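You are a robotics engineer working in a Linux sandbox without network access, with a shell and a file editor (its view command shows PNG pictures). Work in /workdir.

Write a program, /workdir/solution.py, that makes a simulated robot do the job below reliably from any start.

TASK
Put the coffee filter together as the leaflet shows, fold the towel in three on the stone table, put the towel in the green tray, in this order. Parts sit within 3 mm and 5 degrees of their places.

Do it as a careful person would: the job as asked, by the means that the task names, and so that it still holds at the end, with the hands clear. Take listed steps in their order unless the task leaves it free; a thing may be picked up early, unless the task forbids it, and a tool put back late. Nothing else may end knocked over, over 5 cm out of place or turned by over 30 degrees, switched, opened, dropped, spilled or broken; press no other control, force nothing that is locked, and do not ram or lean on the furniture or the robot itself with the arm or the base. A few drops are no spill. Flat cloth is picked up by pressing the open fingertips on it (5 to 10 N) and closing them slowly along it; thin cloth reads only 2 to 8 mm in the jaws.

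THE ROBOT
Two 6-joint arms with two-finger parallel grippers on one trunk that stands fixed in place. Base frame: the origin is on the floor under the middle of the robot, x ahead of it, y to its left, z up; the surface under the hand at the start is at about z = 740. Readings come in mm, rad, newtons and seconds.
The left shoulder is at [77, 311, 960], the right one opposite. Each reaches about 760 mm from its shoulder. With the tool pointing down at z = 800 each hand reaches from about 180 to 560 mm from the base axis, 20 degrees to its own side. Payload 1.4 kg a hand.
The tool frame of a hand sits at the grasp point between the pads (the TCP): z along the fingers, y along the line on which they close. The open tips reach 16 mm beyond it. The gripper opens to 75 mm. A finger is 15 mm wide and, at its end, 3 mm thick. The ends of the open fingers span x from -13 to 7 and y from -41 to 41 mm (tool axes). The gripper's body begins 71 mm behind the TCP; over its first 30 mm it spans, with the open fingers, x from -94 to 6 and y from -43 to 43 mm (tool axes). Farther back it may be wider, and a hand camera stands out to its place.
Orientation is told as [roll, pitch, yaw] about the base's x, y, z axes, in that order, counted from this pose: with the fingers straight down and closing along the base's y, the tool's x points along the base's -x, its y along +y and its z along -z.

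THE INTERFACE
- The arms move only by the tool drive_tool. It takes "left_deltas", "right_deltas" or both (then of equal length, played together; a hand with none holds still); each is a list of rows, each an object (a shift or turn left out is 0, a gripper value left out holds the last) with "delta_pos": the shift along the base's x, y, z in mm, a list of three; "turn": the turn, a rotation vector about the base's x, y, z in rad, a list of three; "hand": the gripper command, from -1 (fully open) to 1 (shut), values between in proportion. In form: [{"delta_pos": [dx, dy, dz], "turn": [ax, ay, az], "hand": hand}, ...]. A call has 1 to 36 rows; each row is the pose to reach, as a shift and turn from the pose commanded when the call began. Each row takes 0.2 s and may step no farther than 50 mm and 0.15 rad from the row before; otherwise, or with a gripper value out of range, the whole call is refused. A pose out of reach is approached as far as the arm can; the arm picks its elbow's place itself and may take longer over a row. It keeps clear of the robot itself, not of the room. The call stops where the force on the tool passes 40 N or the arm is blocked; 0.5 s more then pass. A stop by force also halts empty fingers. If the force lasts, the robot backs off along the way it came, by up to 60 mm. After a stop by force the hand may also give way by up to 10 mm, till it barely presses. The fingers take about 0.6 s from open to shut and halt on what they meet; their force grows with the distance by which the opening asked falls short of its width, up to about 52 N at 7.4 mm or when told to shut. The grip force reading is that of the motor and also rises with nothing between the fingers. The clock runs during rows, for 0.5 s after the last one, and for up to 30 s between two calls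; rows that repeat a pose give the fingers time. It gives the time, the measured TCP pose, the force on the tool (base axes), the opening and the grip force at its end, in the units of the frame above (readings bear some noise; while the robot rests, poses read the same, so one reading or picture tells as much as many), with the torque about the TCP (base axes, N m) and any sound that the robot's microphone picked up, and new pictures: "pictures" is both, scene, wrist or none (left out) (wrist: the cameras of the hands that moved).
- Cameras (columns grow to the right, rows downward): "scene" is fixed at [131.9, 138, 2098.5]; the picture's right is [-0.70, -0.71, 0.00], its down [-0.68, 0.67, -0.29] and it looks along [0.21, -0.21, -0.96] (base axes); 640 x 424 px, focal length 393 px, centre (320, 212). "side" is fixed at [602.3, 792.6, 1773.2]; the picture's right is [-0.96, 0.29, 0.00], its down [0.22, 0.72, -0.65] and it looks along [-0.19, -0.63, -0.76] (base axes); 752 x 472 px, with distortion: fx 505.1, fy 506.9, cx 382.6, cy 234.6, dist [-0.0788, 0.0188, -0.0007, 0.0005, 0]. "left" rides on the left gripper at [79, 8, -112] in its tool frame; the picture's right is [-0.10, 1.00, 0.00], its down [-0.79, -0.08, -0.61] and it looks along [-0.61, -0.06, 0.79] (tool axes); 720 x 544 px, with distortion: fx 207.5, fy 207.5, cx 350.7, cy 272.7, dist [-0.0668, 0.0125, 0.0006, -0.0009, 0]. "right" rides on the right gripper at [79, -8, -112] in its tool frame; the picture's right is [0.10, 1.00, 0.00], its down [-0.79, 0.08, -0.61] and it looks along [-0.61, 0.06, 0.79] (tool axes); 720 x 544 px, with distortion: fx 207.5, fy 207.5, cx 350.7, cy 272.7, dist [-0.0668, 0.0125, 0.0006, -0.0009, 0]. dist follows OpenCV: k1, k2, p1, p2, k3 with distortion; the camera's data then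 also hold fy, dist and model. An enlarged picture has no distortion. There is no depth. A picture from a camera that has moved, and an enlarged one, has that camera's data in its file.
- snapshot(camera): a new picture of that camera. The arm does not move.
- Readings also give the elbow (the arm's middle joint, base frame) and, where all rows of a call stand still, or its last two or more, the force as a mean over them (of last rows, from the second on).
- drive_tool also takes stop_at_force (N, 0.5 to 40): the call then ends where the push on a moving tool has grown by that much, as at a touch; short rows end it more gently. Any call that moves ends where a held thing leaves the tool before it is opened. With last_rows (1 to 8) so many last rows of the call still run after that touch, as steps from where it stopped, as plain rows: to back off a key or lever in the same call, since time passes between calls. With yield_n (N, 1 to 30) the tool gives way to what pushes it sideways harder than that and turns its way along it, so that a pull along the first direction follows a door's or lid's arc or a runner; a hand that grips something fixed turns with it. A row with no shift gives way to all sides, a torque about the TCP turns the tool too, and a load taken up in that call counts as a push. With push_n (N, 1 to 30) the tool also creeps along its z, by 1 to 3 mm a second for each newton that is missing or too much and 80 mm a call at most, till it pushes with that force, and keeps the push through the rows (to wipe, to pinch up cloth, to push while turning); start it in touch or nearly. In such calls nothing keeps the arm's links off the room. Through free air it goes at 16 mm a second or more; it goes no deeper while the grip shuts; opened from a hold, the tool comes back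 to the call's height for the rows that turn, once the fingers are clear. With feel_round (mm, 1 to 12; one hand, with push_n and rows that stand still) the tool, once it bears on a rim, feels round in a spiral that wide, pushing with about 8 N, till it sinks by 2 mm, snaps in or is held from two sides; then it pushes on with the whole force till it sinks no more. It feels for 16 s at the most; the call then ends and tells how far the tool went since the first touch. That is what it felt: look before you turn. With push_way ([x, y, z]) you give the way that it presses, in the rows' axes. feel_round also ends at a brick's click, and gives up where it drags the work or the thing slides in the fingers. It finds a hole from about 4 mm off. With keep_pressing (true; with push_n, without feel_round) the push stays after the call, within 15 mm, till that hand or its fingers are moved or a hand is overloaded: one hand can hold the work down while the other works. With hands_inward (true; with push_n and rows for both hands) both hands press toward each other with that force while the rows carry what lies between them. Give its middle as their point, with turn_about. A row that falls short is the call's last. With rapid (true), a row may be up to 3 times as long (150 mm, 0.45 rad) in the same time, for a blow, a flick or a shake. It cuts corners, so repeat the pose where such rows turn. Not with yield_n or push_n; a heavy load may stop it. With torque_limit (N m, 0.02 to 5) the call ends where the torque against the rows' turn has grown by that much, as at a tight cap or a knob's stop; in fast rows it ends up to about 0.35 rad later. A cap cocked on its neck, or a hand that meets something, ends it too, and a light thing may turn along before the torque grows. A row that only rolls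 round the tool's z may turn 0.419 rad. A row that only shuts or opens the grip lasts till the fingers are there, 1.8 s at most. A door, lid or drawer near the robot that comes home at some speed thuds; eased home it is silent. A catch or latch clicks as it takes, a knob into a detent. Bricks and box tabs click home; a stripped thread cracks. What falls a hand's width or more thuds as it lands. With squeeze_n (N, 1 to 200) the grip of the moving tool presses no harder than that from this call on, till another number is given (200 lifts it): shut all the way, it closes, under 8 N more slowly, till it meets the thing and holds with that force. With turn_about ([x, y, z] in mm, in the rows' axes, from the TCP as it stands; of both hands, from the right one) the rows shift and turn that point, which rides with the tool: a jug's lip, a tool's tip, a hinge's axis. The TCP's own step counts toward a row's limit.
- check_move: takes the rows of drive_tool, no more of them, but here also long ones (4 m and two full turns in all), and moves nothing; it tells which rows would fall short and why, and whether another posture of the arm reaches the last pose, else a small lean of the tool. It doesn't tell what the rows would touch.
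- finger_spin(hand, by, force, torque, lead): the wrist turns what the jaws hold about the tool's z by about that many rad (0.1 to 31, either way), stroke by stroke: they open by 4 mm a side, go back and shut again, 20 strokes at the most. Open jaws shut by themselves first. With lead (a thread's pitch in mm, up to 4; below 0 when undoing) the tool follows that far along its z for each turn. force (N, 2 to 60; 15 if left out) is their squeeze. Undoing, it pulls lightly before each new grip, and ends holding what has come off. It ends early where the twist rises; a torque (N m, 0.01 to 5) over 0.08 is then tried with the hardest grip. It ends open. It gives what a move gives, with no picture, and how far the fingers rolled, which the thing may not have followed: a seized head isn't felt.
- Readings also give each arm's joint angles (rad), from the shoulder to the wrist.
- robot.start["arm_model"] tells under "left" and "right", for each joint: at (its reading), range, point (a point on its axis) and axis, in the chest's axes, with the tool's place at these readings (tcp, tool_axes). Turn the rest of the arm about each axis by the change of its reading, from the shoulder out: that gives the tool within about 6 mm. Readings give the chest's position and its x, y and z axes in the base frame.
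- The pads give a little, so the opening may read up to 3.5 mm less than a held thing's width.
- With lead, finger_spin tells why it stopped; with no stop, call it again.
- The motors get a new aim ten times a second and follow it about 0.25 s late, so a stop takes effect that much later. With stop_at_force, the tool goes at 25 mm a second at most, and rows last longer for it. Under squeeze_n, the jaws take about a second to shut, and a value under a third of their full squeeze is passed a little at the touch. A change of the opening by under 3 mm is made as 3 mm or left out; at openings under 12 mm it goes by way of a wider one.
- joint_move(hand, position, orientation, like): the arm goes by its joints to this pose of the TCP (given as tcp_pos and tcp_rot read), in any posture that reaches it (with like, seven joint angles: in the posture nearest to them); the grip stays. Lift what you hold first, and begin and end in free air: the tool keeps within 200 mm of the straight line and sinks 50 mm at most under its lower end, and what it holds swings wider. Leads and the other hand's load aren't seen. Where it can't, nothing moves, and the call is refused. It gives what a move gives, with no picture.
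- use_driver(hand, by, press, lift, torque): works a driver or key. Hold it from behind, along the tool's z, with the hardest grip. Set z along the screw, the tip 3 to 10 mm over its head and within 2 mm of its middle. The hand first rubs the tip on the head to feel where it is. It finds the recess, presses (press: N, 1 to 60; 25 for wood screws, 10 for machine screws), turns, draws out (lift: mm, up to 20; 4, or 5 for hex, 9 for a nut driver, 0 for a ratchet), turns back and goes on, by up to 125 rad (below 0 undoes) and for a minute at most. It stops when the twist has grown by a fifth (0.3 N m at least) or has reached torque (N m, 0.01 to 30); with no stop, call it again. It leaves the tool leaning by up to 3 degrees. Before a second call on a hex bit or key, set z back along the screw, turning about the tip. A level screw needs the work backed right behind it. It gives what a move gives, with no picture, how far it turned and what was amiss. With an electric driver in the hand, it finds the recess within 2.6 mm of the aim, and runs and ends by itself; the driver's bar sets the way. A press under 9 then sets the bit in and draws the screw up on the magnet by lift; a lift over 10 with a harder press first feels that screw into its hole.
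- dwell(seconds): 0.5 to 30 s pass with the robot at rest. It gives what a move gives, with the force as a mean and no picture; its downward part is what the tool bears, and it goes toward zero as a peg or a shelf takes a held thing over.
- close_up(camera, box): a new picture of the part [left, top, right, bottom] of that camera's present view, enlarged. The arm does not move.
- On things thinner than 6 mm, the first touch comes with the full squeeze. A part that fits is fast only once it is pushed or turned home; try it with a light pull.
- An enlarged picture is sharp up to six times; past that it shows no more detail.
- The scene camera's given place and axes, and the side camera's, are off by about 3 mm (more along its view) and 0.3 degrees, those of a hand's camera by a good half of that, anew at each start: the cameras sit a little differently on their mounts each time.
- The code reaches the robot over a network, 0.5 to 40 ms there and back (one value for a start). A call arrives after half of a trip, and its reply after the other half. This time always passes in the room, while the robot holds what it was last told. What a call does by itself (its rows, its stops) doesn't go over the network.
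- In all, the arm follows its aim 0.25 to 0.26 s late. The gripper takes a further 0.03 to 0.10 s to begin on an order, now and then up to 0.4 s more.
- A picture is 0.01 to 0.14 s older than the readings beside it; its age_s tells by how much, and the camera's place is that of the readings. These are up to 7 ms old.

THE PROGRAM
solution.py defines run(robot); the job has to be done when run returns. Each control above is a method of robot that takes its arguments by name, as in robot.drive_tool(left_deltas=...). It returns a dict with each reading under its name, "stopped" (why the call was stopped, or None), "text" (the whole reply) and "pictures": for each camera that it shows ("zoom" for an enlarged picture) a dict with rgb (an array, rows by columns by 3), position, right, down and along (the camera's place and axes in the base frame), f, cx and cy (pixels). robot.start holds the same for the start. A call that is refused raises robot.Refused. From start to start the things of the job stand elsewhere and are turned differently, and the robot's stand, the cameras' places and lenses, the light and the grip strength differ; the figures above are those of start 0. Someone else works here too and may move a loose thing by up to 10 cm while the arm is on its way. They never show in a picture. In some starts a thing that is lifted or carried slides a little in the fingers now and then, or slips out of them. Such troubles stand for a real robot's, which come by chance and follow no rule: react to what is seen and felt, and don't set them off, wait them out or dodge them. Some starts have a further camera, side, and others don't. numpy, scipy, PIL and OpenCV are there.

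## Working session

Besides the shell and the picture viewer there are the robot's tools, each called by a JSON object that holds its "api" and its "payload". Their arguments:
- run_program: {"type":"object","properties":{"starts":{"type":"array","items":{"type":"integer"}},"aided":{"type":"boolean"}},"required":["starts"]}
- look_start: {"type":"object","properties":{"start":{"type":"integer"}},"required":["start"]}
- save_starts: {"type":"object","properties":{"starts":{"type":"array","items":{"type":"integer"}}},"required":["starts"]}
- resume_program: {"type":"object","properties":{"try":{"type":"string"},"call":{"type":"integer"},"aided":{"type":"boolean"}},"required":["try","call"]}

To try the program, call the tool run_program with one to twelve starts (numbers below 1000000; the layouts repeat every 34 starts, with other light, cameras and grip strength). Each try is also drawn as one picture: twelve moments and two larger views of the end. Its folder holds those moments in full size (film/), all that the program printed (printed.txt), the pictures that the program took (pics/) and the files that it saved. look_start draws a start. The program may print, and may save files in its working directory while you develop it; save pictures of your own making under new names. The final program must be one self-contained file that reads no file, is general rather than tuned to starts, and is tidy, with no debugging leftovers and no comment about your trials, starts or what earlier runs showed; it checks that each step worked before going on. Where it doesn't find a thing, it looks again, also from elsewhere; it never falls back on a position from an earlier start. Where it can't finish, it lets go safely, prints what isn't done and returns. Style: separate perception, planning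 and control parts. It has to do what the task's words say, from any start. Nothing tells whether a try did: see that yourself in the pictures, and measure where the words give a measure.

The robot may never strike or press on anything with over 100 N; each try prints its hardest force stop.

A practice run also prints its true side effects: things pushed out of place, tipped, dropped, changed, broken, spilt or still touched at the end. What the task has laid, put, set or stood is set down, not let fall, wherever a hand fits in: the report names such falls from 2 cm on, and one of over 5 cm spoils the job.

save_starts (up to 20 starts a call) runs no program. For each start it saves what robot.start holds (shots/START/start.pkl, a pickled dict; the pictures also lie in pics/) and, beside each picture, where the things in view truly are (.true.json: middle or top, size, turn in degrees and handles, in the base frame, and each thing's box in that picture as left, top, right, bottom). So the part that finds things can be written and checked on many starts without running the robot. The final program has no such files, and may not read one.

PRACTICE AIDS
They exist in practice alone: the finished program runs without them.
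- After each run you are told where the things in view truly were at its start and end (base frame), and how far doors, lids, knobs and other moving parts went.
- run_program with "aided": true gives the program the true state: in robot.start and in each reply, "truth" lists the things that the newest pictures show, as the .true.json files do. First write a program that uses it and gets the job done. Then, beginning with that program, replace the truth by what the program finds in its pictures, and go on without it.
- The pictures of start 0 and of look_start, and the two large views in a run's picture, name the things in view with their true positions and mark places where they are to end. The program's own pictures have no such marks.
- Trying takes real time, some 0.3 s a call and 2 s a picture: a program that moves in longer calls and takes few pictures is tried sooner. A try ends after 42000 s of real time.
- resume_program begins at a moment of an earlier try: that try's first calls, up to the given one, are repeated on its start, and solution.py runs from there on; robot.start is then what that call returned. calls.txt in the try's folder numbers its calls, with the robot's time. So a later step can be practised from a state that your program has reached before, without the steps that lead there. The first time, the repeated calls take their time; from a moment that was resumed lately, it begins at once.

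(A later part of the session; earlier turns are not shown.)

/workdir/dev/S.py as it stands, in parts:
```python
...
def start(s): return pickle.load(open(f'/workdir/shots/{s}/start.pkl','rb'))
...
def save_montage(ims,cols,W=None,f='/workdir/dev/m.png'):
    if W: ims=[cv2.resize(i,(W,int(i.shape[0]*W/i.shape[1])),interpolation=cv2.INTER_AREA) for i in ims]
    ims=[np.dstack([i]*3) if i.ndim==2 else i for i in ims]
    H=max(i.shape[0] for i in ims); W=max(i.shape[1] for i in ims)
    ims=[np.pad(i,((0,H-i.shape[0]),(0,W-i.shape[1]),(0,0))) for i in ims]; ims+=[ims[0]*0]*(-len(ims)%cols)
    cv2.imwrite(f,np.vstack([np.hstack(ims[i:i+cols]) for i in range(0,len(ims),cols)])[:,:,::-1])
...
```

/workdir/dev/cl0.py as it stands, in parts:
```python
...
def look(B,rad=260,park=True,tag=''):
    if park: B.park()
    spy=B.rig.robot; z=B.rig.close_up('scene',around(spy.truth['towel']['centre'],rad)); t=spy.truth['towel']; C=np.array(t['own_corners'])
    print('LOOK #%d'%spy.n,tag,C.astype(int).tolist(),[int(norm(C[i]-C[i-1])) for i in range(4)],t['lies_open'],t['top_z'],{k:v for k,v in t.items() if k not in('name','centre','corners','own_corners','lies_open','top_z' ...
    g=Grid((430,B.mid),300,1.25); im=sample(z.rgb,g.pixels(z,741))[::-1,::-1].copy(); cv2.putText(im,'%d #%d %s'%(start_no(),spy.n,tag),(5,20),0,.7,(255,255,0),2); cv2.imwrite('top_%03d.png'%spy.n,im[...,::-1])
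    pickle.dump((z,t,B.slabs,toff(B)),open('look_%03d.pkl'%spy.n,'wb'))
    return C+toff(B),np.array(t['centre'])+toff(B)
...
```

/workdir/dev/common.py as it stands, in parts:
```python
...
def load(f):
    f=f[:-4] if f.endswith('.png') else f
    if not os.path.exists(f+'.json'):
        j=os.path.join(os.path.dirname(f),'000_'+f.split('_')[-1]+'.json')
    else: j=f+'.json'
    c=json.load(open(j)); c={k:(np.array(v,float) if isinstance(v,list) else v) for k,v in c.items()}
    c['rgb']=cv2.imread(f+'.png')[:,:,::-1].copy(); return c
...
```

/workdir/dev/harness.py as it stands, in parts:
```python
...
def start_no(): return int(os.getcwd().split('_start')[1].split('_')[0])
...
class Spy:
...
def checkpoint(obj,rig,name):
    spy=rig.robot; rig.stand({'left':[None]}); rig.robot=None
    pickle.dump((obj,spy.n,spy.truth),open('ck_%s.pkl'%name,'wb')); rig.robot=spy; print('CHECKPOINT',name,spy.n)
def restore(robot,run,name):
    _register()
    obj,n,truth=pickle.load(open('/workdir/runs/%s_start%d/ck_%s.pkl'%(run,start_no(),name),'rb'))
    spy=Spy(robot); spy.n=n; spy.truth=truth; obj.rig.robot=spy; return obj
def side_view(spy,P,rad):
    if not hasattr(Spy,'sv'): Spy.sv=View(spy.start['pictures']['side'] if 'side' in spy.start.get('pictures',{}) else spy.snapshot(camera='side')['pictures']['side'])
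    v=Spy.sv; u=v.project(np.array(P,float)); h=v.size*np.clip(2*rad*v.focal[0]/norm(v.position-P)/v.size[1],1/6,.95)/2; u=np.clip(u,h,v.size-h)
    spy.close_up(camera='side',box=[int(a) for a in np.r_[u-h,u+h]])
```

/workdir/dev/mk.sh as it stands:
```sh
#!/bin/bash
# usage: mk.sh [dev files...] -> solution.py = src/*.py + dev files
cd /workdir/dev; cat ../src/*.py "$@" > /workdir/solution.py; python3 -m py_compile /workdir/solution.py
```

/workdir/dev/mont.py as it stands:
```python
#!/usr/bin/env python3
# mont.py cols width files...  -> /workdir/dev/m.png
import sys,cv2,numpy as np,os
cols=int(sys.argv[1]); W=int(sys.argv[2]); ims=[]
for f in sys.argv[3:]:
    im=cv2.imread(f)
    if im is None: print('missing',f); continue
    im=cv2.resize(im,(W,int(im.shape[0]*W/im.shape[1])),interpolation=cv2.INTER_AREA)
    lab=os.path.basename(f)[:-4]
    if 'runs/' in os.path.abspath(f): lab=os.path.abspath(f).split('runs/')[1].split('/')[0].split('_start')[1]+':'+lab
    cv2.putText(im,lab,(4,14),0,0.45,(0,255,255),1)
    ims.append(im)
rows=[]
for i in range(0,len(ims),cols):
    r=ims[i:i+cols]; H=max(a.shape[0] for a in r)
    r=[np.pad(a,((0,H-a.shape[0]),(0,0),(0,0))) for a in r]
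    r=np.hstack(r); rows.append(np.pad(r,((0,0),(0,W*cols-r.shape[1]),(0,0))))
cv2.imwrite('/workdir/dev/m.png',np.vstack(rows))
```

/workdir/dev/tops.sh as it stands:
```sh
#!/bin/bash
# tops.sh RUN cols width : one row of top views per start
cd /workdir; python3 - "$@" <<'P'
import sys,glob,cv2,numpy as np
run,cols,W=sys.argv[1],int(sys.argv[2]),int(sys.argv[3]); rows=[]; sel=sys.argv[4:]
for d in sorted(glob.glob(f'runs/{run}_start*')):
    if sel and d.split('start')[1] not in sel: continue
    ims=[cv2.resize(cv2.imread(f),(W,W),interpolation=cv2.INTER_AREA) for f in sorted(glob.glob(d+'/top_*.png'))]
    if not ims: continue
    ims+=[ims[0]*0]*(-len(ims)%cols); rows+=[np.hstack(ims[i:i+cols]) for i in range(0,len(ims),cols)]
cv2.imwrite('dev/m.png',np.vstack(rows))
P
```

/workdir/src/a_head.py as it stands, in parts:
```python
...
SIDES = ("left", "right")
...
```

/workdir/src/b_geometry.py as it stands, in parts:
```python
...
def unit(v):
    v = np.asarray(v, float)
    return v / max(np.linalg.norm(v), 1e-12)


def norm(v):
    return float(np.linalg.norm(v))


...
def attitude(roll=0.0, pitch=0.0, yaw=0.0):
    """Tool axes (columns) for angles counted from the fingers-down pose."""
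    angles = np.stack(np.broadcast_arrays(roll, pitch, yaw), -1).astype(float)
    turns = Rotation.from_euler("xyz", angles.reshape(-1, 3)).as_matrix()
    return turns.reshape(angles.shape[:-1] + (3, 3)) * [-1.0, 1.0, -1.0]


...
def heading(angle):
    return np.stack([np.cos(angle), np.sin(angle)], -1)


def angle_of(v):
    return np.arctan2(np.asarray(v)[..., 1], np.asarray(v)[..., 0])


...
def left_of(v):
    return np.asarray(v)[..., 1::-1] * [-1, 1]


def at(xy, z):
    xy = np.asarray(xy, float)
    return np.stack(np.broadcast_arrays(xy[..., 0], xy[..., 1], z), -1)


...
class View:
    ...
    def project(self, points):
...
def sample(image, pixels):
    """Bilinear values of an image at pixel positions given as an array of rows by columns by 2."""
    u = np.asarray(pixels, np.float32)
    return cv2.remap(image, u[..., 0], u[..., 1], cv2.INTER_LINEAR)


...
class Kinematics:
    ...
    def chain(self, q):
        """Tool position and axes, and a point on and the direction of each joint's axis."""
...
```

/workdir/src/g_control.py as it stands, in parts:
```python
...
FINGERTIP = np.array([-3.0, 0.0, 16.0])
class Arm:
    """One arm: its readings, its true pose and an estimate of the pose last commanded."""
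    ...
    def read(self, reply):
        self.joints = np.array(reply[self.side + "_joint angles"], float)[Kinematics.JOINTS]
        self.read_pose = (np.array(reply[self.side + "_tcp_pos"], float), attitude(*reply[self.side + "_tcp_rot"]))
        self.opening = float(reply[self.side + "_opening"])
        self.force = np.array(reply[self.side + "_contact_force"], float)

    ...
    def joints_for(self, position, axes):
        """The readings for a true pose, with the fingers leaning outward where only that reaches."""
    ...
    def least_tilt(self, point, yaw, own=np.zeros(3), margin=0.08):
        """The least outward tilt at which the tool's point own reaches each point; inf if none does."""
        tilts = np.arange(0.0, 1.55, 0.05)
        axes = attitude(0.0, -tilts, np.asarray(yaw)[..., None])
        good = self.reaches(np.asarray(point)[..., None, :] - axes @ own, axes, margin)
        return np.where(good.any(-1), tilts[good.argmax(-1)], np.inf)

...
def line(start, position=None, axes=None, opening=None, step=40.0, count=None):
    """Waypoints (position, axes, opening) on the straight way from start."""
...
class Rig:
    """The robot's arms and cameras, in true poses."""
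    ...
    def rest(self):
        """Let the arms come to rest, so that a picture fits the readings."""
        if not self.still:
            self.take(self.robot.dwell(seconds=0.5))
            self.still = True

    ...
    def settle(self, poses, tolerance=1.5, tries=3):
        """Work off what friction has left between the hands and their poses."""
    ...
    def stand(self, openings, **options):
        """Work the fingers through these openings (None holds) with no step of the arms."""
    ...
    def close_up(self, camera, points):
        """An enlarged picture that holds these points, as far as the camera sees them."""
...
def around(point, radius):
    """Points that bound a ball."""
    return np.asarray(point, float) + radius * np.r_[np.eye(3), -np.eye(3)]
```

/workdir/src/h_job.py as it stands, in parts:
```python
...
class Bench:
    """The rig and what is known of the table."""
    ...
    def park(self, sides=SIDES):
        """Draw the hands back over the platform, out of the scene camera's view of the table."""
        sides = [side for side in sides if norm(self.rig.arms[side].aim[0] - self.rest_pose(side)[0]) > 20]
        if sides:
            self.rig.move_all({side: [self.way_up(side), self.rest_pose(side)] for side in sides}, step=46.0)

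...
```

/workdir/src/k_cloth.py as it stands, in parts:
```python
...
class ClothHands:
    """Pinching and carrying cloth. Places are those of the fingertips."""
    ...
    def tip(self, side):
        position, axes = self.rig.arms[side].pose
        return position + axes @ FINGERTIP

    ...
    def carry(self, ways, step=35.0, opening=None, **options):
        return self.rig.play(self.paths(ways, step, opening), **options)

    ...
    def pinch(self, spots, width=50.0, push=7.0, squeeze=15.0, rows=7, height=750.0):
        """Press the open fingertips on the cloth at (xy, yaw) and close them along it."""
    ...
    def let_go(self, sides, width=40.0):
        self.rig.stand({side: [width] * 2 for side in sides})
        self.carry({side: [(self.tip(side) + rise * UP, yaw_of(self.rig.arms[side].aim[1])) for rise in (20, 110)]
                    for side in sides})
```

View /workdir/dev/m.png

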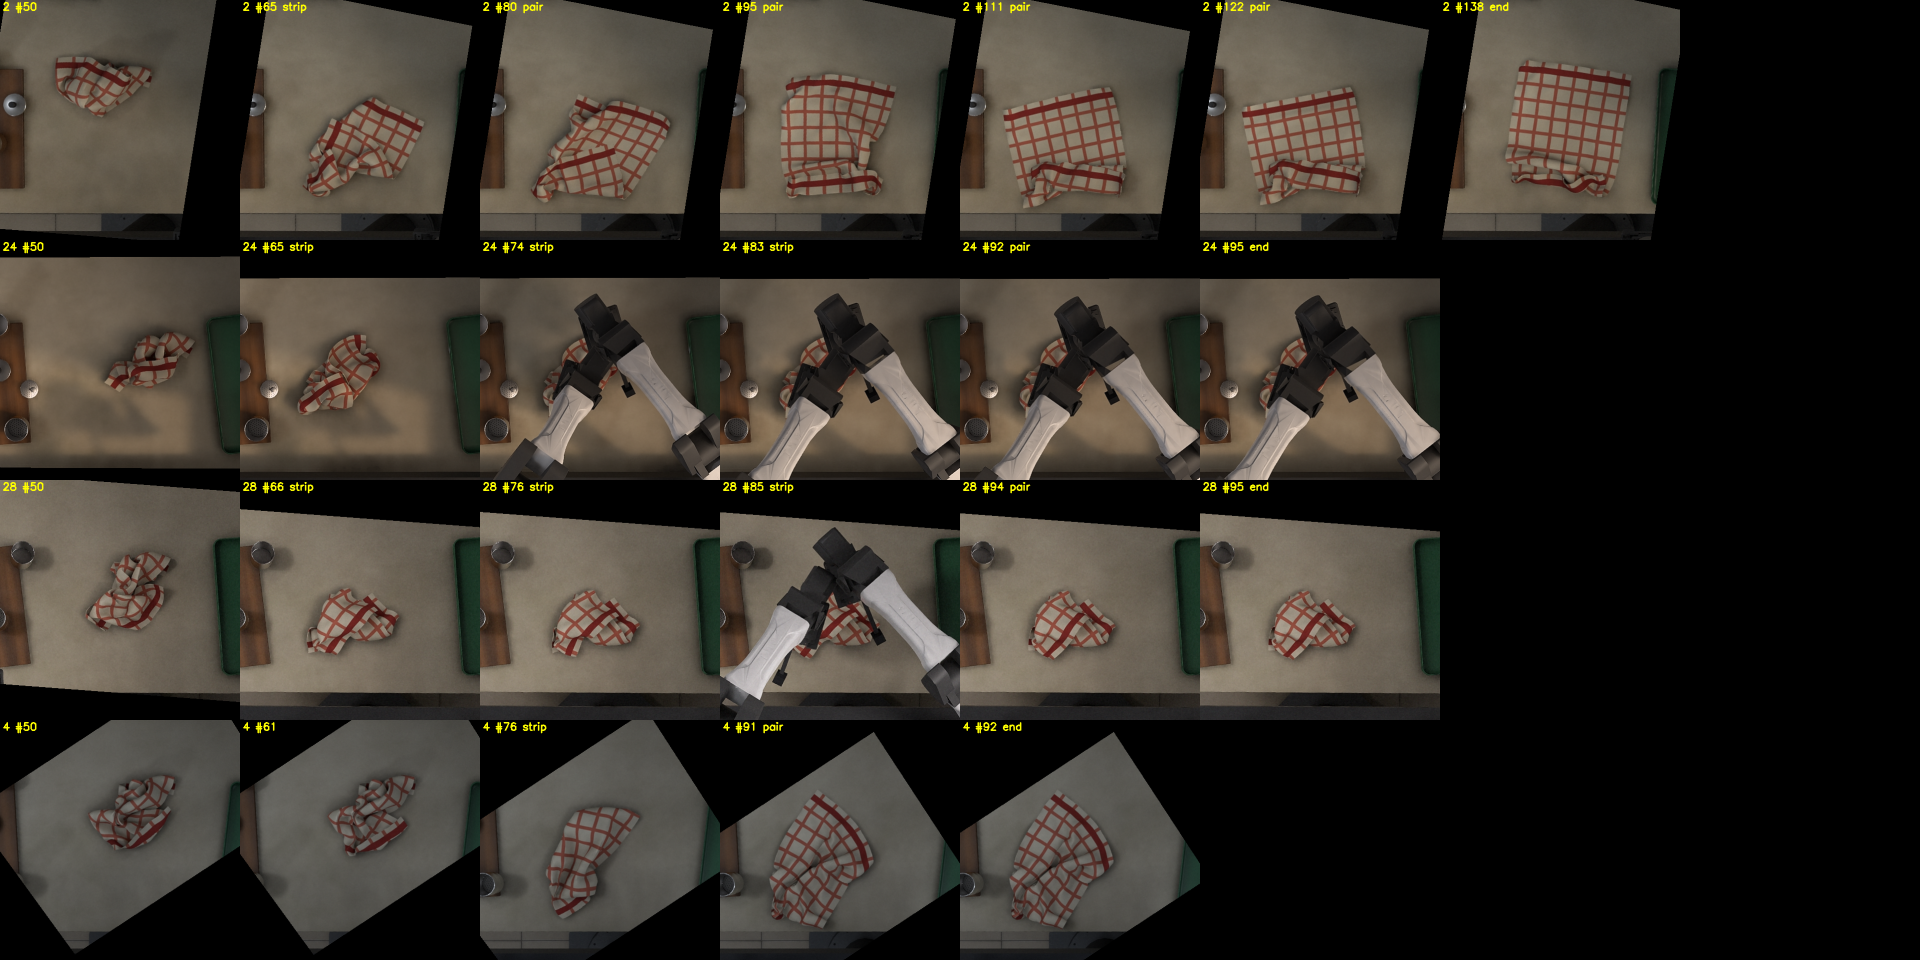

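```bash
cd /workdir
grep CHECK runs/012_start2/log.txt
cat > dev/e8.py <<'E'
def inset(C,i,d=26):
    return (C[i]+unit(C[i-1]-C[i])*d*.7+unit(C[(i+1)%4]-C[i])*d*.7)[:2]
def shot(B,H,h,tag):
    z=B.rig.close_up(h,around(H.tip(h),42)); im=cv2.resize(z.rgb,(360,272),interpolation=cv2.INTER_AREA); cv2.putText(im,'%s %.1f'%(tag,B.rig.arms[h].opening),(3,16),0,.5,(255,255,0),1); cv2.imwrite('w_%03d.png'%B.rig.robot.n,im[...,::-1])
def run(robot):
    B=restore(robot,'012','flat'); rig=B.rig; H=ClothHands(rig); yc=B.mid
    for k,(w,push,sq,rows) in enumerate(((50,7,15,7),(30,7,15,5),(40,4,15,6),(40,10,30,3),(20,7,15,3))):
        h='right'; xy=np.array([470+10*k,-170+30*k]); yaw=.3
        H.carry({h:[(at(xy,800),yaw)]},45,w); H.carry({h:[(at(xy,750),yaw)]},15); H.settle([h])
        rig.stand({h:[w]*3},push_n=push,push_way=[0,0,-1],squeeze_n=sq); shot(B,H,h,'w%d p%d s%d'%(w,push,sq))
        W=list(np.linspace(w,0,rows+1)[1:]); 
        rig.stand({h:W[:rows//2+1]},push_n=push,push_way=[0,0,-1]); shot(B,H,h,'mid')
        rig.stand({h:W[rows//2+1:]+[0]},push_n=push,push_way=[0,0,-1]); shot(B,H,h,'shut')
        H.carry({h:[(at(xy,775),yaw)]},15); shot(B,H,h,'lift')
        H.carry({h:[(at(xy,748),yaw)]},15); rig.stand({h:[w]*2});  H.carry({h:[(at(xy,775),yaw)]},15); shot(B,H,h,'left')
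    look(B,tag='end')
E
dev/mk.sh harness.py cl0.py e8.py
```

```text
CHECKPOINT cal 48
CHECKPOINT flat 139
```

{"api": "resume_program", "payload": {"try": "012_start2", "call": 139, "aided": true}}

```text
start 2: the program ran to its end; ended at 340 s after 102 calls; force stops 0; side effects: none; picture: runs/013_start2/film.png
truly, at the start (base frame, mm): plain filter cup middle [568.0, 279.0, 775.0], turned -71.0 degrees; pierced filter chamber middle [372.0, 250.0, 782.0], turned 91.0 degrees; filter plunger middle [272.0, 287.0, 773.0], turned 126.0 degrees; filter lid middle [468.0, 203.0, 761.0], turned 41.0 degrees; towel middle [516.0, -14.0, 763.0], its own corners [[558.0, -32.0, 741.0], [512.0, -127.0, 741.0], [546.0, -94.0, 769.0], [583.0, 88.0, 741.0]], 22% lying open; stone table top [595.0, -50.0, 740.0], turned -90.0 degrees; towel tray top [387.0, -386.0, 744.0], turned -93.0 degrees; coffee filter board middle [407.0, 251.0, 744.0], turned -89.0 degrees; green tray middle [387.0, -386.0, 751.0], turned -93.0 degrees
truly, at the end (base frame, mm): plain filter cup middle [568.0, 279.0, 775.0], turned -71.0 degrees; pierced filter chamber middle [372.0, 250.0, 782.0], turned 91.0 degrees; filter plunger middle [272.0, 287.0, 773.0], turned 126.0 degrees; filter lid middle [468.0, 203.0, 761.0], turned 41.0 degrees; towel middle [396.0, -78.0, 746.0], its own corners [[304.0, 55.0, 743.0], [309.0, -166.0, 767.0], [563.0, -219.0, 741.0], [556.0, 24.0, 741.0]], 74% lying open; stone table top [595.0, -50.0, 740.0], turned -90.0 degrees; towel tray top [387.0, -386.0, 744.0], turned -93.0 degrees; green tray middle [387.0, -386.0, 751.0], turned -93.0 degrees; coffee filter board middle [407.0, 251.0, 744.0], turned -89.0 degrees
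```

```bash
cd /workdir; grep push_n runs/013_start2/log.txt | sed -E 's/\{[^}]*\}//' | cut -c1-130;  python3 dev/mont.py 5 360 runs/013_start2/w_*.png
```

```text
#143 t=239/6 r[3] [470.2, -167.2, 762.4] F[0.2, -0.3, 1.5] op 49.6 
#146 t=247/41 r[4] [469.6, -166.9, 756.4] F[2.0, 0.7, 7.9] op 20.8 
#149 t=250/54 r[4] [469.2, -167.3, 757.3] F[0.1, 0.7, 4.1] op 6.5  stopped in row 2 (right hand): the held thing left the tool; th
#163 t=262/85 r[3] [480.7, -138.9, 765.0] F[0.2, -0.7, 1.2] op 31.6 
#166 t=265/96 r[3] [480.0, -140.2, 756.0] F[-4.3, -0.7, 8.8] op 10.8 
#169 t=268/111 r[3] [479.8, -139.3, 756.3] F[1.1, 0.1, 8.7] op 1.9 
#183 t=279/144 r[3] [489.6, -105.0, 764.8] F[2.8, 1.9, -0.5] op 39.7 
#186 t=282/153 r[4] [491.5, -104.7, 761.0] F[0.2, 1.1, 1.5] op 14.3 
#189 t=285/162 r[3] [491.2, -103.8, 757.3] F[-0.8, -0.7, 3.1] op 0.0 
#203 t=296/183 r[3] [492.6, -77.3, 757.8] F[-4.7, -1.9, 2.3] op 40.0 
#206 t=299/199 r[2] [491.1, -77.6, 756.0] F[5.3, 2.0, 13.2] op 11.8 
#209 t=302/213 r[2] [491.3, -76.6, 756.0] F[-4.0, -1.3, 11.3] op 0.0 
#222 t=314/238 r[3] [508.0, -44.6, 760.0] F[-0.9, 0.1, 1.6] op 20.1 
#225 t=321/265 r[2] [508.9, -44.1, 758.0] F[-6.1, -3.0, 5.2] op 7.1 
#228 t=328/290 r[2] [508.2, -44.5, 757.8] F[1.6, 0.8, 8.6] op 0.0 
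```

View /workdir/dev/m.png

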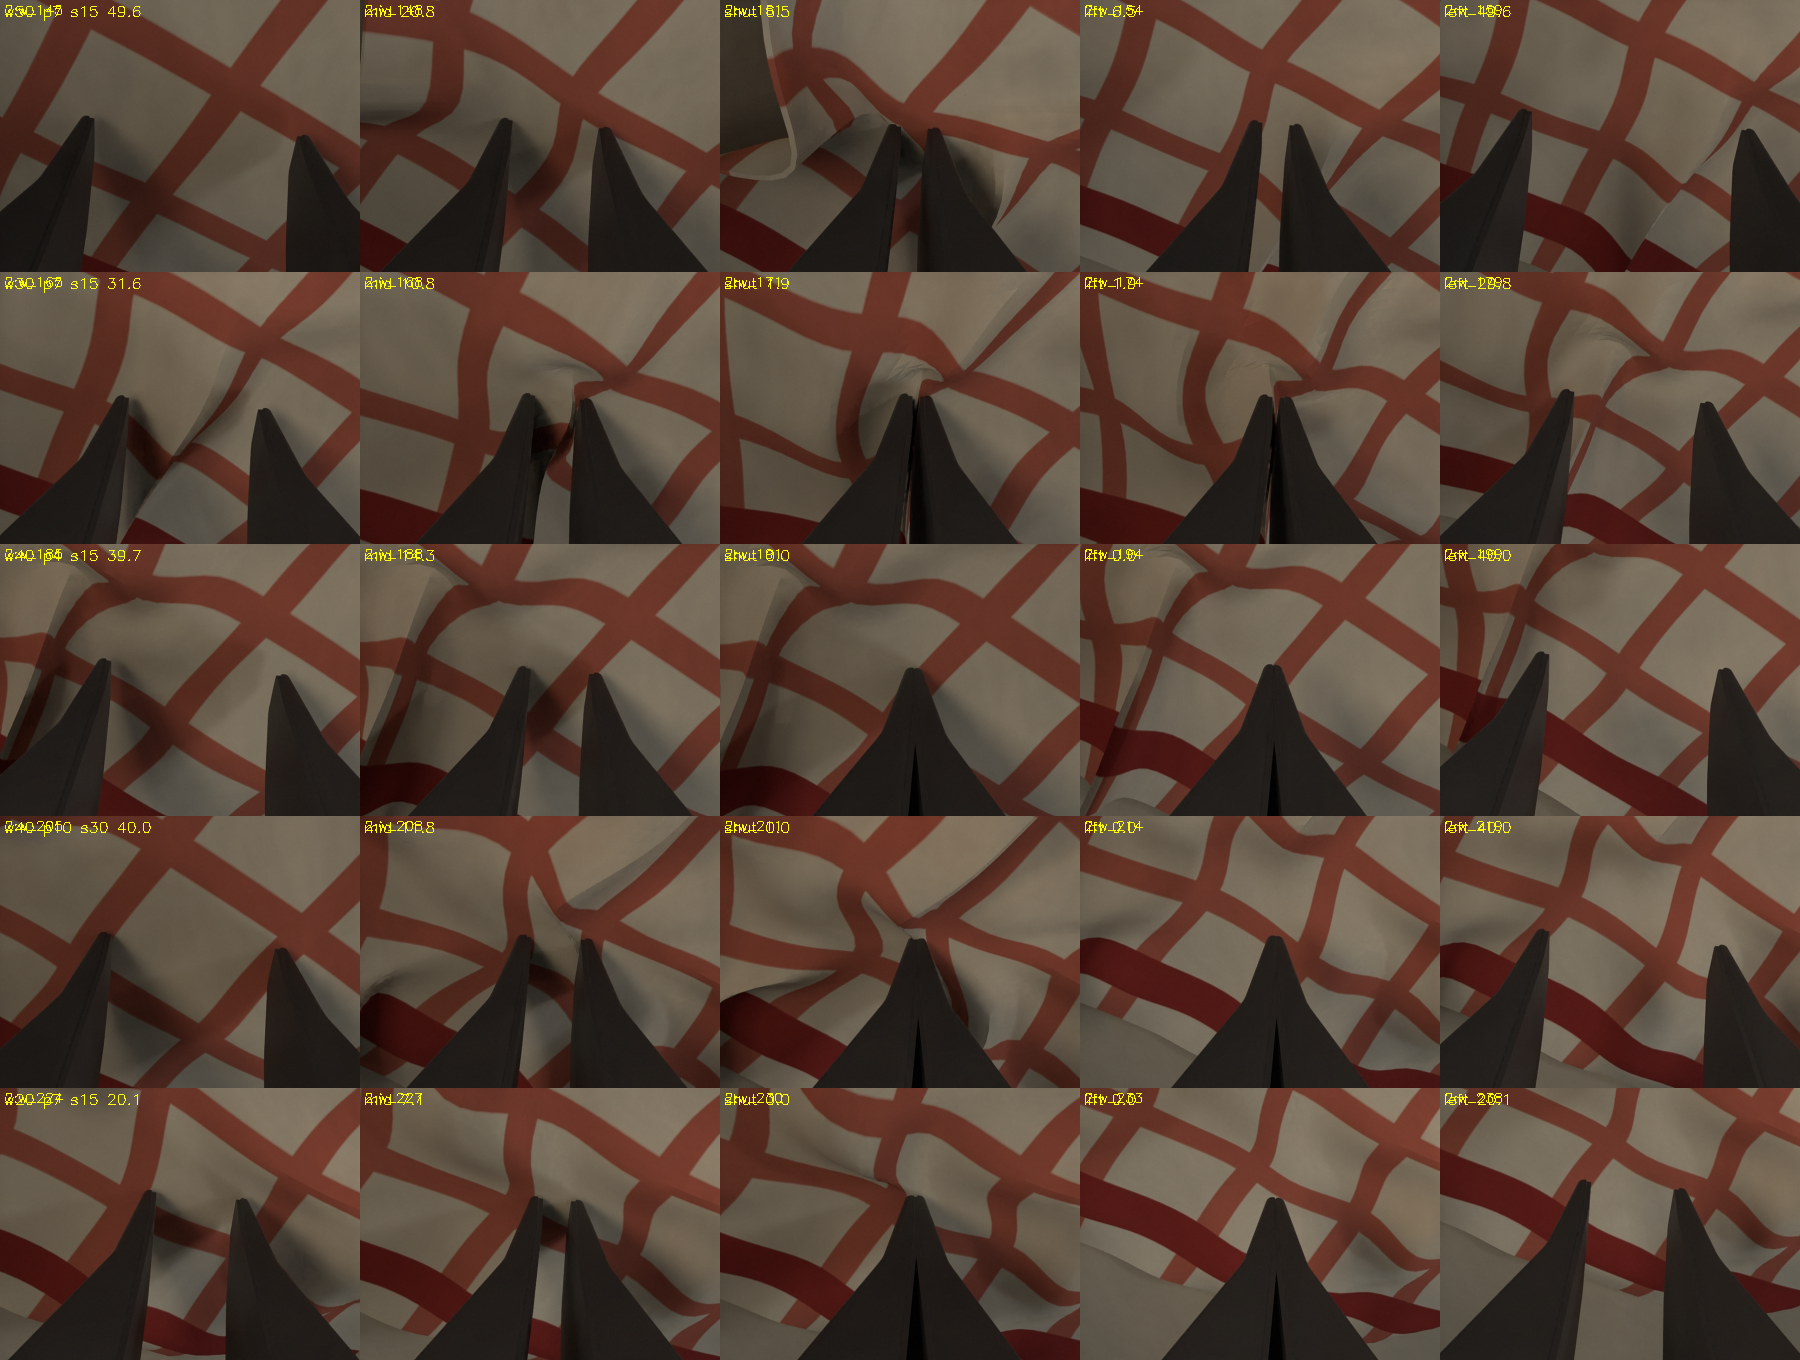

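```bash
cd /workdir
grep -hE "near the other|would" runs/012_start24/log.txt runs/012_start28/log.txt | cut -c1-420 | head -5
cat > dev/e9.py <<'E'
def run(robot):
    spy=Spy(robot); rig=Rig(spy); rng=np.random.default_rng(start_no()); out=[]; B=Bench(rig)
    B.park()
    for k in range(700):
        c=np.array([rng.uniform(200,560),rng.uniform(-160,160)]); d=rng.uniform(110,330); n=heading(np.pi/2+rng.uniform(-1,1)); z=rng.choice([742,742,800,900,1050,1150])
        rows={}; Q={}
        for h,a in rig.arms.items():
            tip=at(c+a.sign*n*d/2,z); yaw=rng.uniform(-1.6,1.6)*rng.choice([.4,1])-a.sign*.3; t=a.least_tilt(tip,yaw,FINGERTIP)
            if t>1.3: break
            R=attitude(0,-t,yaw); Q[h]=a.joints_for(tip-R@FINGERTIP,R); R1=attitude(0,-t,yaw)
            mid=a.joints_for(at(np.array([max(tip[0],300),tip[1]+a.sign*120]),max(z,950)),R)
            rows[h+'_deltas']=rig.rows(a,[mid,Q[h]],[50,50])
        if len(rows)<2: continue
        try: out.append((Q,robot.check_move(**rows)['text']))
        except Exception as e: print(e)
    pickle.dump(out,open('chk.pkl','wb'))
E
python3 - <<'E'
s=open('/workdir/dev/e9.py').read()
s=s.replace("            mid=a.joints_for(at(np.array([max(tip[0],300),tip[1]+a.sign*120]),max(z,950)),R)\n","            try: mid=a.joints_for(at(np.array([max(tip[0],300),tip[1]+a.sign*120]),max(z,950)),R)\n            except Failure: break\n")
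open('/workdir/dev/e9.py','w').write(s)
E
dev/mk.sh harness.py e9.py
```

```text
#66 t=85/199 l[12] [303.6, 121.0, 906.1] F[2.2, -1.5, -0.3] op 50.0 r[12] [431.5, -40.6, 906.8] F[3.4, 1.8, 0.6] op 50.0  stops so far: 1 stopped in row 12 (left hand): the arm was blocked (arm near the other arm); the commanded pose is now the measured one
#68 t=87/206 l[3] [327.2, 88.9, 786.7] F[-0.1, -0.2, 0.9] op 50.0 r[3] [465.6, 7.1, 790.8] F[2.0, 2.0, -0.6] op 50.0  right hand out of reach, approached as far as the arm can: row 1 (row 1: the arm would meet the other arm; short by 4.0 mm and 0.017 rad) stops so far: 1
#71 t=95/269 l[4] [322.1, 90.8, 762.4] F[1.6, -1.7, 3.0] op 39.9 r[4] [464.8, 7.2, 767.1] F[5.1, 3.6, -1.0] op 39.9  left hand out of reach, approached as far as the arm can: row 1 (row 1: the arm would meet the other arm; short by 21.0 mm and 0.052 rad) stops so far: 1
#72 t=96/276 l[14] [330.0, 83.6, 780.9] F[3.9, -2.1, -1.5] op 40.2 r[14] [467.4, 5.0, 812.2] F[-2.4, -0.8, -0.3] op 39.9  left hand out of reach, approached as far as the arm can: row 1 (row 1: the arm would meet the other arm; short by 24.0 mm and 0.0 rad) stops so far: 1
#75 t=98/285 l[3] [328.6, 85.8, 783.2] F[0.9, 0.8, 1.5] op 50.0 r[3] [466.0, 4.3, 816.0] F[-1.6, -1.0, 0.8] op 50.0  stops so far: 2 stopped in row 2 (left hand): the arm was blocked (arm near the other arm); the commanded pose is now the measured one
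```

{"api": "run_program", "payload": {"starts": [4]}}

```text
start 4: the program ran to its end; ended at 19 s after 591 calls; force stops 0; side effects: none; picture: runs/014_start4/film.png
truly, at the start (base frame, mm): plain filter cup middle [577.0, 276.0, 777.0], turned -28.0 degrees; pierced filter chamber middle [318.0, 240.0, 782.0], turned -114.0 degrees; filter plunger middle [294.0, 323.0, 773.0], turned -167.0 degrees; filter lid middle [466.0, 300.0, 761.0], turned 93.0 degrees; towel middle [499.0, -58.0, 761.0], its own corners [[565.0, -69.0, 741.0], [538.0, -157.0, 741.0], [508.0, -147.0, 765.0], [416.0, 2.0, 741.0]], 23% lying open; stone table top [595.0, -50.0, 740.0], turned -90.0 degrees; towel tray top [393.0, -372.0, 744.0], turned -97.0 degrees; coffee filter board middle [431.0, 298.0, 744.0], turned -87.0 degrees; green tray middle [393.0, -372.0, 751.0], turned -97.0 degrees
truly, at the end (base frame, mm): plain filter cup middle [577.0, 276.0, 777.0], turned -28.0 degrees; pierced filter chamber middle [318.0, 240.0, 782.0], turned -114.0 degrees; filter plunger middle [294.0, 323.0, 773.0], turned -167.0 degrees; filter lid middle [466.0, 300.0, 761.0], turned 93.0 degrees; towel middle [499.0, -58.0, 761.0], its own corners [[565.0, -69.0, 741.0], [538.0, -157.0, 741.0], [508.0, -147.0, 765.0], [416.0, 2.0, 741.0]], 23% lying open; stone table top [595.0, -50.0, 740.0], turned -90.0 degrees; towel tray top [393.0, -372.0, 744.0], turned -97.0 degrees; green tray middle [393.0, -372.0, 751.0], turned -97.0 degrees; coffee filter board middle [431.0, 298.0, 744.0], turned -87.0 degrees
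```

```bash
cd /workdir
cd dev; cat > t2.py <<'E'
from S import *
import re,collections
D=pickle.load(open('../runs/014_start4/chk.pkl','rb'))
print(collections.Counter(re.sub(r'[-\d.]+','#',l)[:130] for q,t in D for l in t.split('\n')).most_common(14))
print([t for q,t in D if 'other arm' in t][0])
E
python3 t2.py
```

```text
[('every row is in reach', 456), ('left hand would fall short: row # (row #: the arm would meet the other arm; short by # mm and # rad; another posture of the arm re', 72), ('right hand would fall short: row # (row #: the arm would meet the other arm; short by # mm and # rad; another posture of the arm r', 67), ("left hand would fall short: row # (row #: the arm would meet the robot's body; short by # mm and # rad; no clear posture reaches t", 29), ("right hand would fall short: row # (row #: the arm would meet the robot's body; short by # mm and # rad; no clear posture reaches ", 26), ('right hand would fall short: row # (row #: joint # at its end (# is at the shoulder); short by # mm and # rad; another posture of ', 2)]
left hand would fall short: row 2 (row 2: the arm would meet the other arm; short by 5.0 mm and 0.0 rad; another posture of the arm reaches the last pose)
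```

```bash
cd /workdir/dev; cat > t2.py <<'E'
from S import *
from scipy.optimize import minimize
D=pickle.load(open('../runs/014_start4/chk.pkl','rb')); st=start(4); K={h:Arm(h,st).kinematics for h in SIDES}
BALLS=np.array([[-3,0,5,30],[-25,0,-30,35],[-50,30,-85,45],[-50,-30,-85,45],[79,0,-112,28],[25,0,-130,20],[-44,0,-150,42],[-44,0,-200,45],[-44,0,-240,45]],float)
P={h:[K[h].chain(q[h]) for q,t in D] for h in SIDES}
def pts(h,B): return np.array([np.r_[p+B[:,:3]@R.T,[J[3]*u+J[2]*(1-u) for u in(.75,.5,.25)]] for p,R,J,_ in P[h]])
body={h:np.array([any(l.startswith(h) and 'body' in l for l in t.split('\n')) for q,t in D]) for h in SIDES}
y=np.array(['other arm' in t for q,t in D]); ok=~(body['left']|body['right'])
def gap(B):
    r=np.r_[B[:,3],40,40,40]; d=np.linalg.norm(pts('left',B)[:,:,None]-pts('right',B)[:,None],axis=-1)-r[:,None]-r; return d.reshape(len(d),-1).min(1),d
g,d=gap(BALLS)
print('hit',np.percentile(g[y&ok],[50,75,90,95,100]),'free',np.percentile(g[~y&ok],[0,1,3,5,10,20]))
def plat(h,B,x0,z1):
    p=pts(h,B)[:,:len(B)]; return (np.hypot(np.maximum(p[...,0]-x0,0),np.maximum(p[...,2]-z1,0))-B[:,3]).min(1)
yb=np.r_[body['left'],body['right']]; yy=np.r_[y,y]
for x0 in (130,150,170):
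  for z1 in (830,850,880):
    g=np.r_[plat('left',BALLS,x0,z1),plat('right',BALLS,x0,z1)]; print(x0,z1,'hit',np.percentile(g[yb],[50,90,100]),'free',np.percentile(g[~yb&~yy],[0,1,2,3]))
def mk(x):
    B=BALLS+x.reshape(-1,4); B[3]=B[2]*[1,-1,1,1]; B[[0,1,4,5,6,7,8],1]=0; return B
def loss(x):
    g=gap(mk(x))[0][ok]; return np.sum(np.logaddexp(0,np.where(y[ok],g,-g)/3))+np.sum(x**2)/300
r=minimize(loss,np.zeros(BALLS.size),method='L-BFGS-B',options={'maxiter':40,'eps':.1}); B=mk(r.x); print(B.round(0).tolist()); g=gap(B)[0]
print('hit',np.percentile(g[y&ok],[50,75,90,95,100]),'free',np.percentile(g[~y&ok],[0,1,3,5,10,20]))
for x0 in (130,150,170):
  for z1 in (830,850,880):
    g=np.r_[plat('left',B,x0,z1),plat('right',B,x0,z1)]; print(x0,z1,'hit',np.percentile(g[yb],[50,90,100]),'free',np.percentile(g[~yb&~yy],[0,1,2,3]))
E
python3 t2.py
```

```text
hit [-30.66 -14.82  -0.77   9.24  18.23] free [-71.92 -32.15 -19.96 -11.38   0.01  18.06]
130 830 hit [ 0.85 33.65 58.46] free [11.76 13.   19.7  29.78]
130 850 hit [-8.06 26.97 48.55] free [-8.24 -6.05  4.87 18.89]
130 880 hit [-28.    14.08  28.06] free [-28.   -18.71  -1.84   9.06]
150 830 hit [-19.15  17.64  52.35] free [ 5.9  11.85 12.25 17.44]
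150 850 hit [-19.15  12.05  32.85] free [-8.3  -8.14 -7.18  2.25]
150 880 hit [-28.    -1.01  20.76] free [-28.   -28.   -21.84  -5.92]
170 830 hit [-30.     5.56  50.83] free [-14.1    6.15  11.86  12.08]
170 850 hit [-30.    -5.65  30.83] free [-14.1   -8.15  -8.03  -7.71]
170 880 hit [-30.   -18.82   3.13] free [-28.   -28.   -28.   -25.92]
[[-3.0, 0.0, 5.0, 30.0], [-25.0, 0.0, -30.0, 35.0], [-42.0, 0.0, -114.0, 65.0], [-42.0, -0.0, -114.0, 65.0], [44.0, 0.0, -110.0, -4.0], [24.0, 0.0, -131.0, 16.0], [-44.0, 0.0, -150.0, 42.0], [-44.0, 0.0, -200.0, 44.0], [-41.0, 0.0, -241.0, 47.0]]
hit [-21.55  -8.46   0.76   3.68  23.37] free [-80.21  -4.2    5.55   8.39  19.34  35.17]
130 830 hit [ 2.27 47.71 58.21] free [25.7  49.28 57.51 65.11]
130 850 hit [ 0.64 41.07 48.32] free [23.91 37.65 50.83 57.04]
130 880 hit [ 0.17 38.23 48.32] free [ 0.39 26.48 45.1  51.29]
150 830 hit [-16.12  28.73  52.09] free [ 5.7  29.91 42.65 50.4 ]
150 850 hit [-19.36  24.75  32.6 ] free [ 5.7  28.4  33.68 39.24]
150 880 hit [-19.36  18.23  28.32] free [-3.18  6.48 26.11 32.25]
170 830 hit [-30.29   8.9   50.57] free [-14.3    9.91  22.87  30.83]
170 850 hit [-30.29   5.42  30.57] free [-14.3    9.91  19.96  29.69]
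170 880 hit [-32.91   0.52   8.32] free [-14.3    0.     7.07  12.55]
```

```bash
cd /workdir/dev; cat > t3.py <<'E'
from S import *
ims=[]
for f in ('012_start2/look_111','012_start4/look_091'):
    z,t,sl,off=pickle.load(open(f'../runs/{f}.pkl','rb')); C=np.array(t['own_corners']); print(C,off,z.focal,z.position)
    a,b=(C[0],C[1]); u=unit(b-a)[:2]; v=left_of(u); v=v*np.sign(v@(np.array(t['centre'])-a)[:2])
    I,J=np.meshgrid(np.arange(-40,320,.5),np.arange(-40,320,.5)); P=a[:2]+I[...,None]*u+J[...,None]*v
    im=sample(z.rgb,z.project(at(P,742))); im=np.clip(im*1.5,0,255).astype(np.uint8)
    for k in range(0,300,20): cv2.line(im,(80+2*k,0),(80+2*k,14 if k%100==0 else 7),(255,255,0)); cv2.line(im,(0,80+2*k),(14 if k%100==0 else 7,80+2*k),(255,255,0))
    ims.append(im)
save_montage(ims,2)
E
python3 t3.py
```

```text
[[ 455.  140.  741.]
 [ 513. -130.  745.]
 [ 295. -176.  770.]
 [ 301.   50.  742.]] [-0.58 -5.94  0.  ] [1211.3 1211.3] [ 455.81 -465.02 2095.36]
[[552.  33. 741.]
 [375. -69. 741.]
 [289.   9. 742.]
 [308. 137. 743.]] [4.05 1.86 0.  ] [1365.3 1365.3] [ 402.9  -285.43 2141.08]
```

View /workdir/dev/m.png

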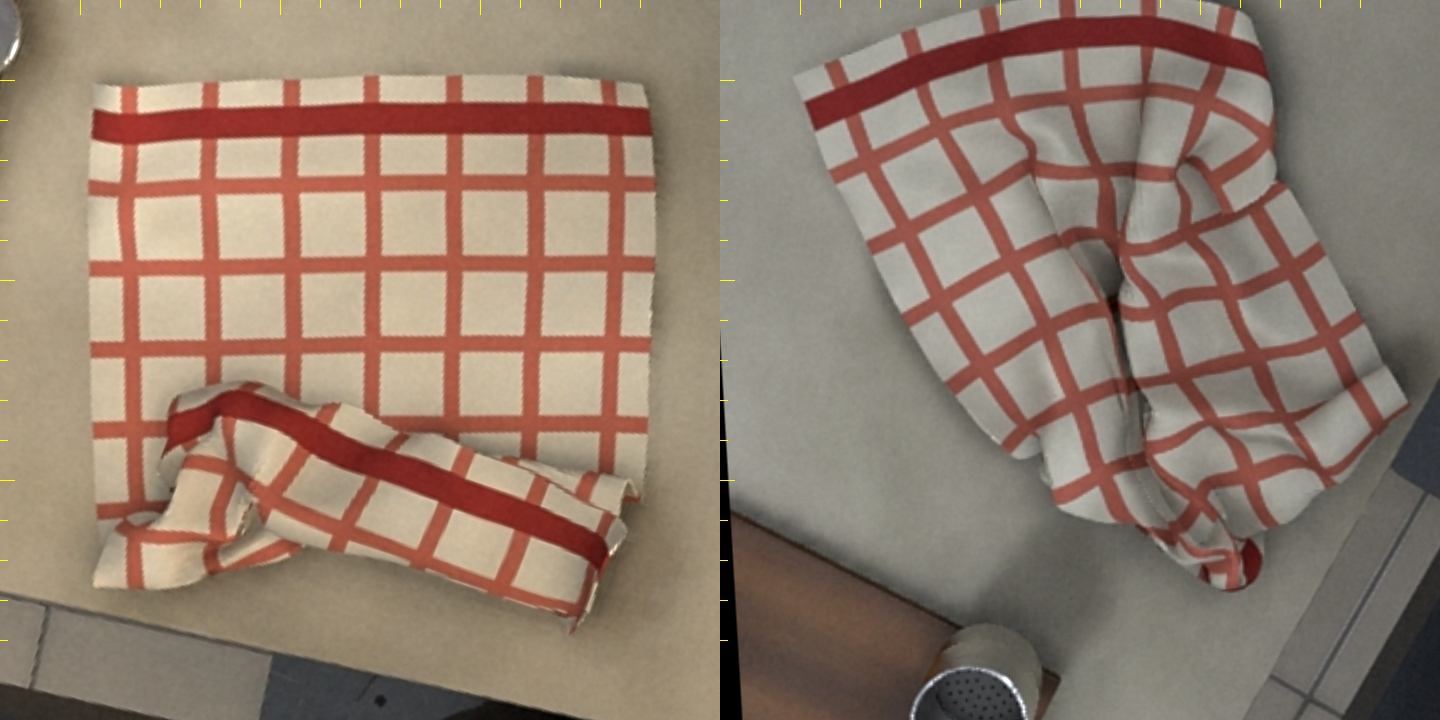

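```bash
cd /workdir
cat > dev/cl1.py <<'E'
def shot(B,H,h,tag,rad=60):
    z=B.rig.close_up(h,around(H.tip(h),rad)); im=cv2.resize(z.rgb,(360,272),interpolation=cv2.INTER_AREA); cv2.putText(im,'%s %s %.1f'%(h[0],tag,B.rig.arms[h].opening),(3,260),0,.6,(255,255,0),1); cv2.imwrite('w_%03d.png'%B.rig.robot.n,im[...,::-1])
def sshot(B,P,rad,tag):
    B.rig.rest(); side_view(B.rig.robot,P,rad); im=cv2.resize(B.rig.robot.last['pictures']['zoom']['rgb'],(433,272),interpolation=cv2.INTER_AREA)[:,36:396].copy(); cv2.putText(im,tag,(3,260),0,.6,(255,255,0),1); cv2.imwrite('w_%03d.png'%B.rig.robot.n,im[...,::-1])
def far_pair(C):
    pair=max(((0,1),(2,3)),key=lambda p:C[p[0],0]+C[p[1],0]); i,j=sorted(pair,key=lambda i:-C[i,1]); return C[i,:2],C[j,:2]
def grab(B,H,spots,**kw):
    held=H.pinch(spots,**kw)
    for k in range(3):
        miss={h:spots[h] for h in spots if h not in held}
        if not miss: break
        print('MISS',list(miss)); H.let_go(list(miss)); held+=H.pinch(miss,**kw)
    return held
E
cat > dev/e10.py <<'E'
def run(robot):
    B=restore(robot,'012','flat'); rig=B.rig; H=ClothHands(rig); yc=B.mid; L=420; e=14
    C,m=look(B); a,b=far_pair(C); n=unit(a-b); u=-left_of(n); yaw=angle_of(u)
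    grab(B,H,{'left':(a-n*12-u*e,yaw),'right':(b+n*12-u*e,yaw)},width=46)
    for h in SIDES: shot(B,H,h,'pinched')
    W=lambda x,z,w=108:{h:([x,yc+rig.arms[h].sign*w,z],0.) for h in SIDES}
    go=lambda seq,step=35:H.carry({h:[w[h] for w in seq] for h in SIDES},step)
    far=560
    go([{h:(H.tip(h)+[0,0,50],yaw) for h in SIDES},W(560,1000),W(far+40,745+L)]); sshot(B,[far,yc,950],260,'hang')
    go([W(far-40,740+L-70),W(far-160,740+L-170),W(far-2*L/3-20,740+L/3-e)]); sshot(B,[400,yc,800],200,'laid'); look(B,park=False,tag='held')
    go([W(far-2*L/3+50,740+L/3-40),W(far-L/3-e-35,790),W(far-L/3-e-5,752)],25); sshot(B,[400,yc,780],200,'down')
    for h in SIDES: shot(B,H,h,'down')
    H.let_go(SIDES); C,m=look(B,tag='fold1'); checkpoint(B,rig,'fold1')
    a,b=far_pair(C); n=unit(a-b); u=-left_of(n); yaw=angle_of(u); c=(a+b)/2
    grab(B,H,{'left':(a-n*12-u*e,yaw),'right':(b+n*12-u*e,yaw)},width=46)
    for h in SIDES: shot(B,H,h,'pinched')
    W=lambda s,z,w=112:{h:(at(c-u*s+rig.arms[h].sign*w*n,z),yaw) for h in SIDES}
    go([W(e+15,780),W(L/6+10,740+L/3-50),W(L/3,740+L/3-25),W(L/2,740+L/3-45),W(2*L/3-e-25,785),W(2*L/3-e-8,757)],25); sshot(B,[400,yc,780],200,'down')
    for h in SIDES: shot(B,H,h,'down')
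    H.let_go(SIDES); look(B,tag='fold2'); checkpoint(B,rig,'fold2')
E
dev/mk.sh harness.py cl0.py cl1.py e10.py
```

```text
(no output)
```

{"api": "resume_program", "payload": {"try": "012_start2", "call": 139, "aided": true}}

```text
start 2: the program ran to its end; ended at 292 s after 49 calls; force stops 0; side effects: none; picture: runs/015_start2/film.png
truly, at the start (base frame, mm): plain filter cup middle [568.0, 279.0, 775.0], turned -71.0 degrees; pierced filter chamber middle [372.0, 250.0, 782.0], turned 91.0 degrees; filter plunger middle [272.0, 287.0, 773.0], turned 126.0 degrees; filter lid middle [468.0, 203.0, 761.0], turned 41.0 degrees; towel middle [516.0, -14.0, 763.0], its own corners [[558.0, -32.0, 741.0], [512.0, -127.0, 741.0], [546.0, -94.0, 769.0], [583.0, 88.0, 741.0]], 22% lying open; stone table top [595.0, -50.0, 740.0], turned -90.0 degrees; towel tray top [387.0, -386.0, 744.0], turned -93.0 degrees; coffee filter board middle [407.0, 251.0, 744.0], turned -89.0 degrees; green tray middle [387.0, -386.0, 751.0], turned -93.0 degrees
truly, at the end (base frame, mm): plain filter cup middle [568.0, 279.0, 775.0], turned -71.0 degrees; pierced filter chamber middle [372.0, 250.0, 782.0], turned 91.0 degrees; filter plunger middle [272.0, 287.0, 773.0], turned 126.0 degrees; filter lid middle [468.0, 203.0, 761.0], turned 41.0 degrees; towel middle [230.0, -65.0, 740.0], its own corners [[179.0, 45.0, 622.0], [175.0, -207.0, 694.0], [278.0, -207.0, 752.0], [213.0, -9.0, 741.0]], 24% lying open; stone table top [595.0, -50.0, 740.0], turned -90.0 degrees; towel tray top [387.0, -386.0, 744.0], turned -93.0 degrees; green tray middle [387.0, -386.0, 751.0], turned -93.0 degrees; coffee filter board middle [407.0, 251.0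, 744.0], turned -89.0 degrees
```

```bash
cd /workdir; grep -E "LOOK|MISS|stopped" runs/015_start2/log.txt | sed -E 's/F\[[^]]*\]//g; s/\{[^}]*\}//' | cut -c1-200;  python3 dev/mont.py 6 320 runs/015_start2/w_*.png runs/015_start2/top*.png
```

```text
LOOK #141  [[293, 54, 762], [296, -166, 757], [544, -235, 741], [562, 30, 741]] [270, 220, 257, 265] 0.77 784.0 
#146 t=244/18 l[10] [540.0, 17.9, 758.1]  op 17.7 r[10] [525.4, -218.8, 757.5]  op 19.5  stopped in row 7 (right hand): the held thing left the tool; the commanded pose is now the measured one
LOOK #158 held [[427, 131, 741], [465, -141, 752], [280, -165, 884], [241, 52, 829]] [220, 274, 228, 227] 0.59 888.0 
LOOK #168 fold1 [[430, 130, 741], [465, -142, 751], [422, -183, 743], [379, 76, 742]] [74, 274, 59, 262] 0.53 770.0 
LOOK #187 fold2 [[179, 45, 622], [175, -207, 694], [278, -207, 752], [213, -9, 741]] [135, 262, 118, 208] 0.24 774.0 
```

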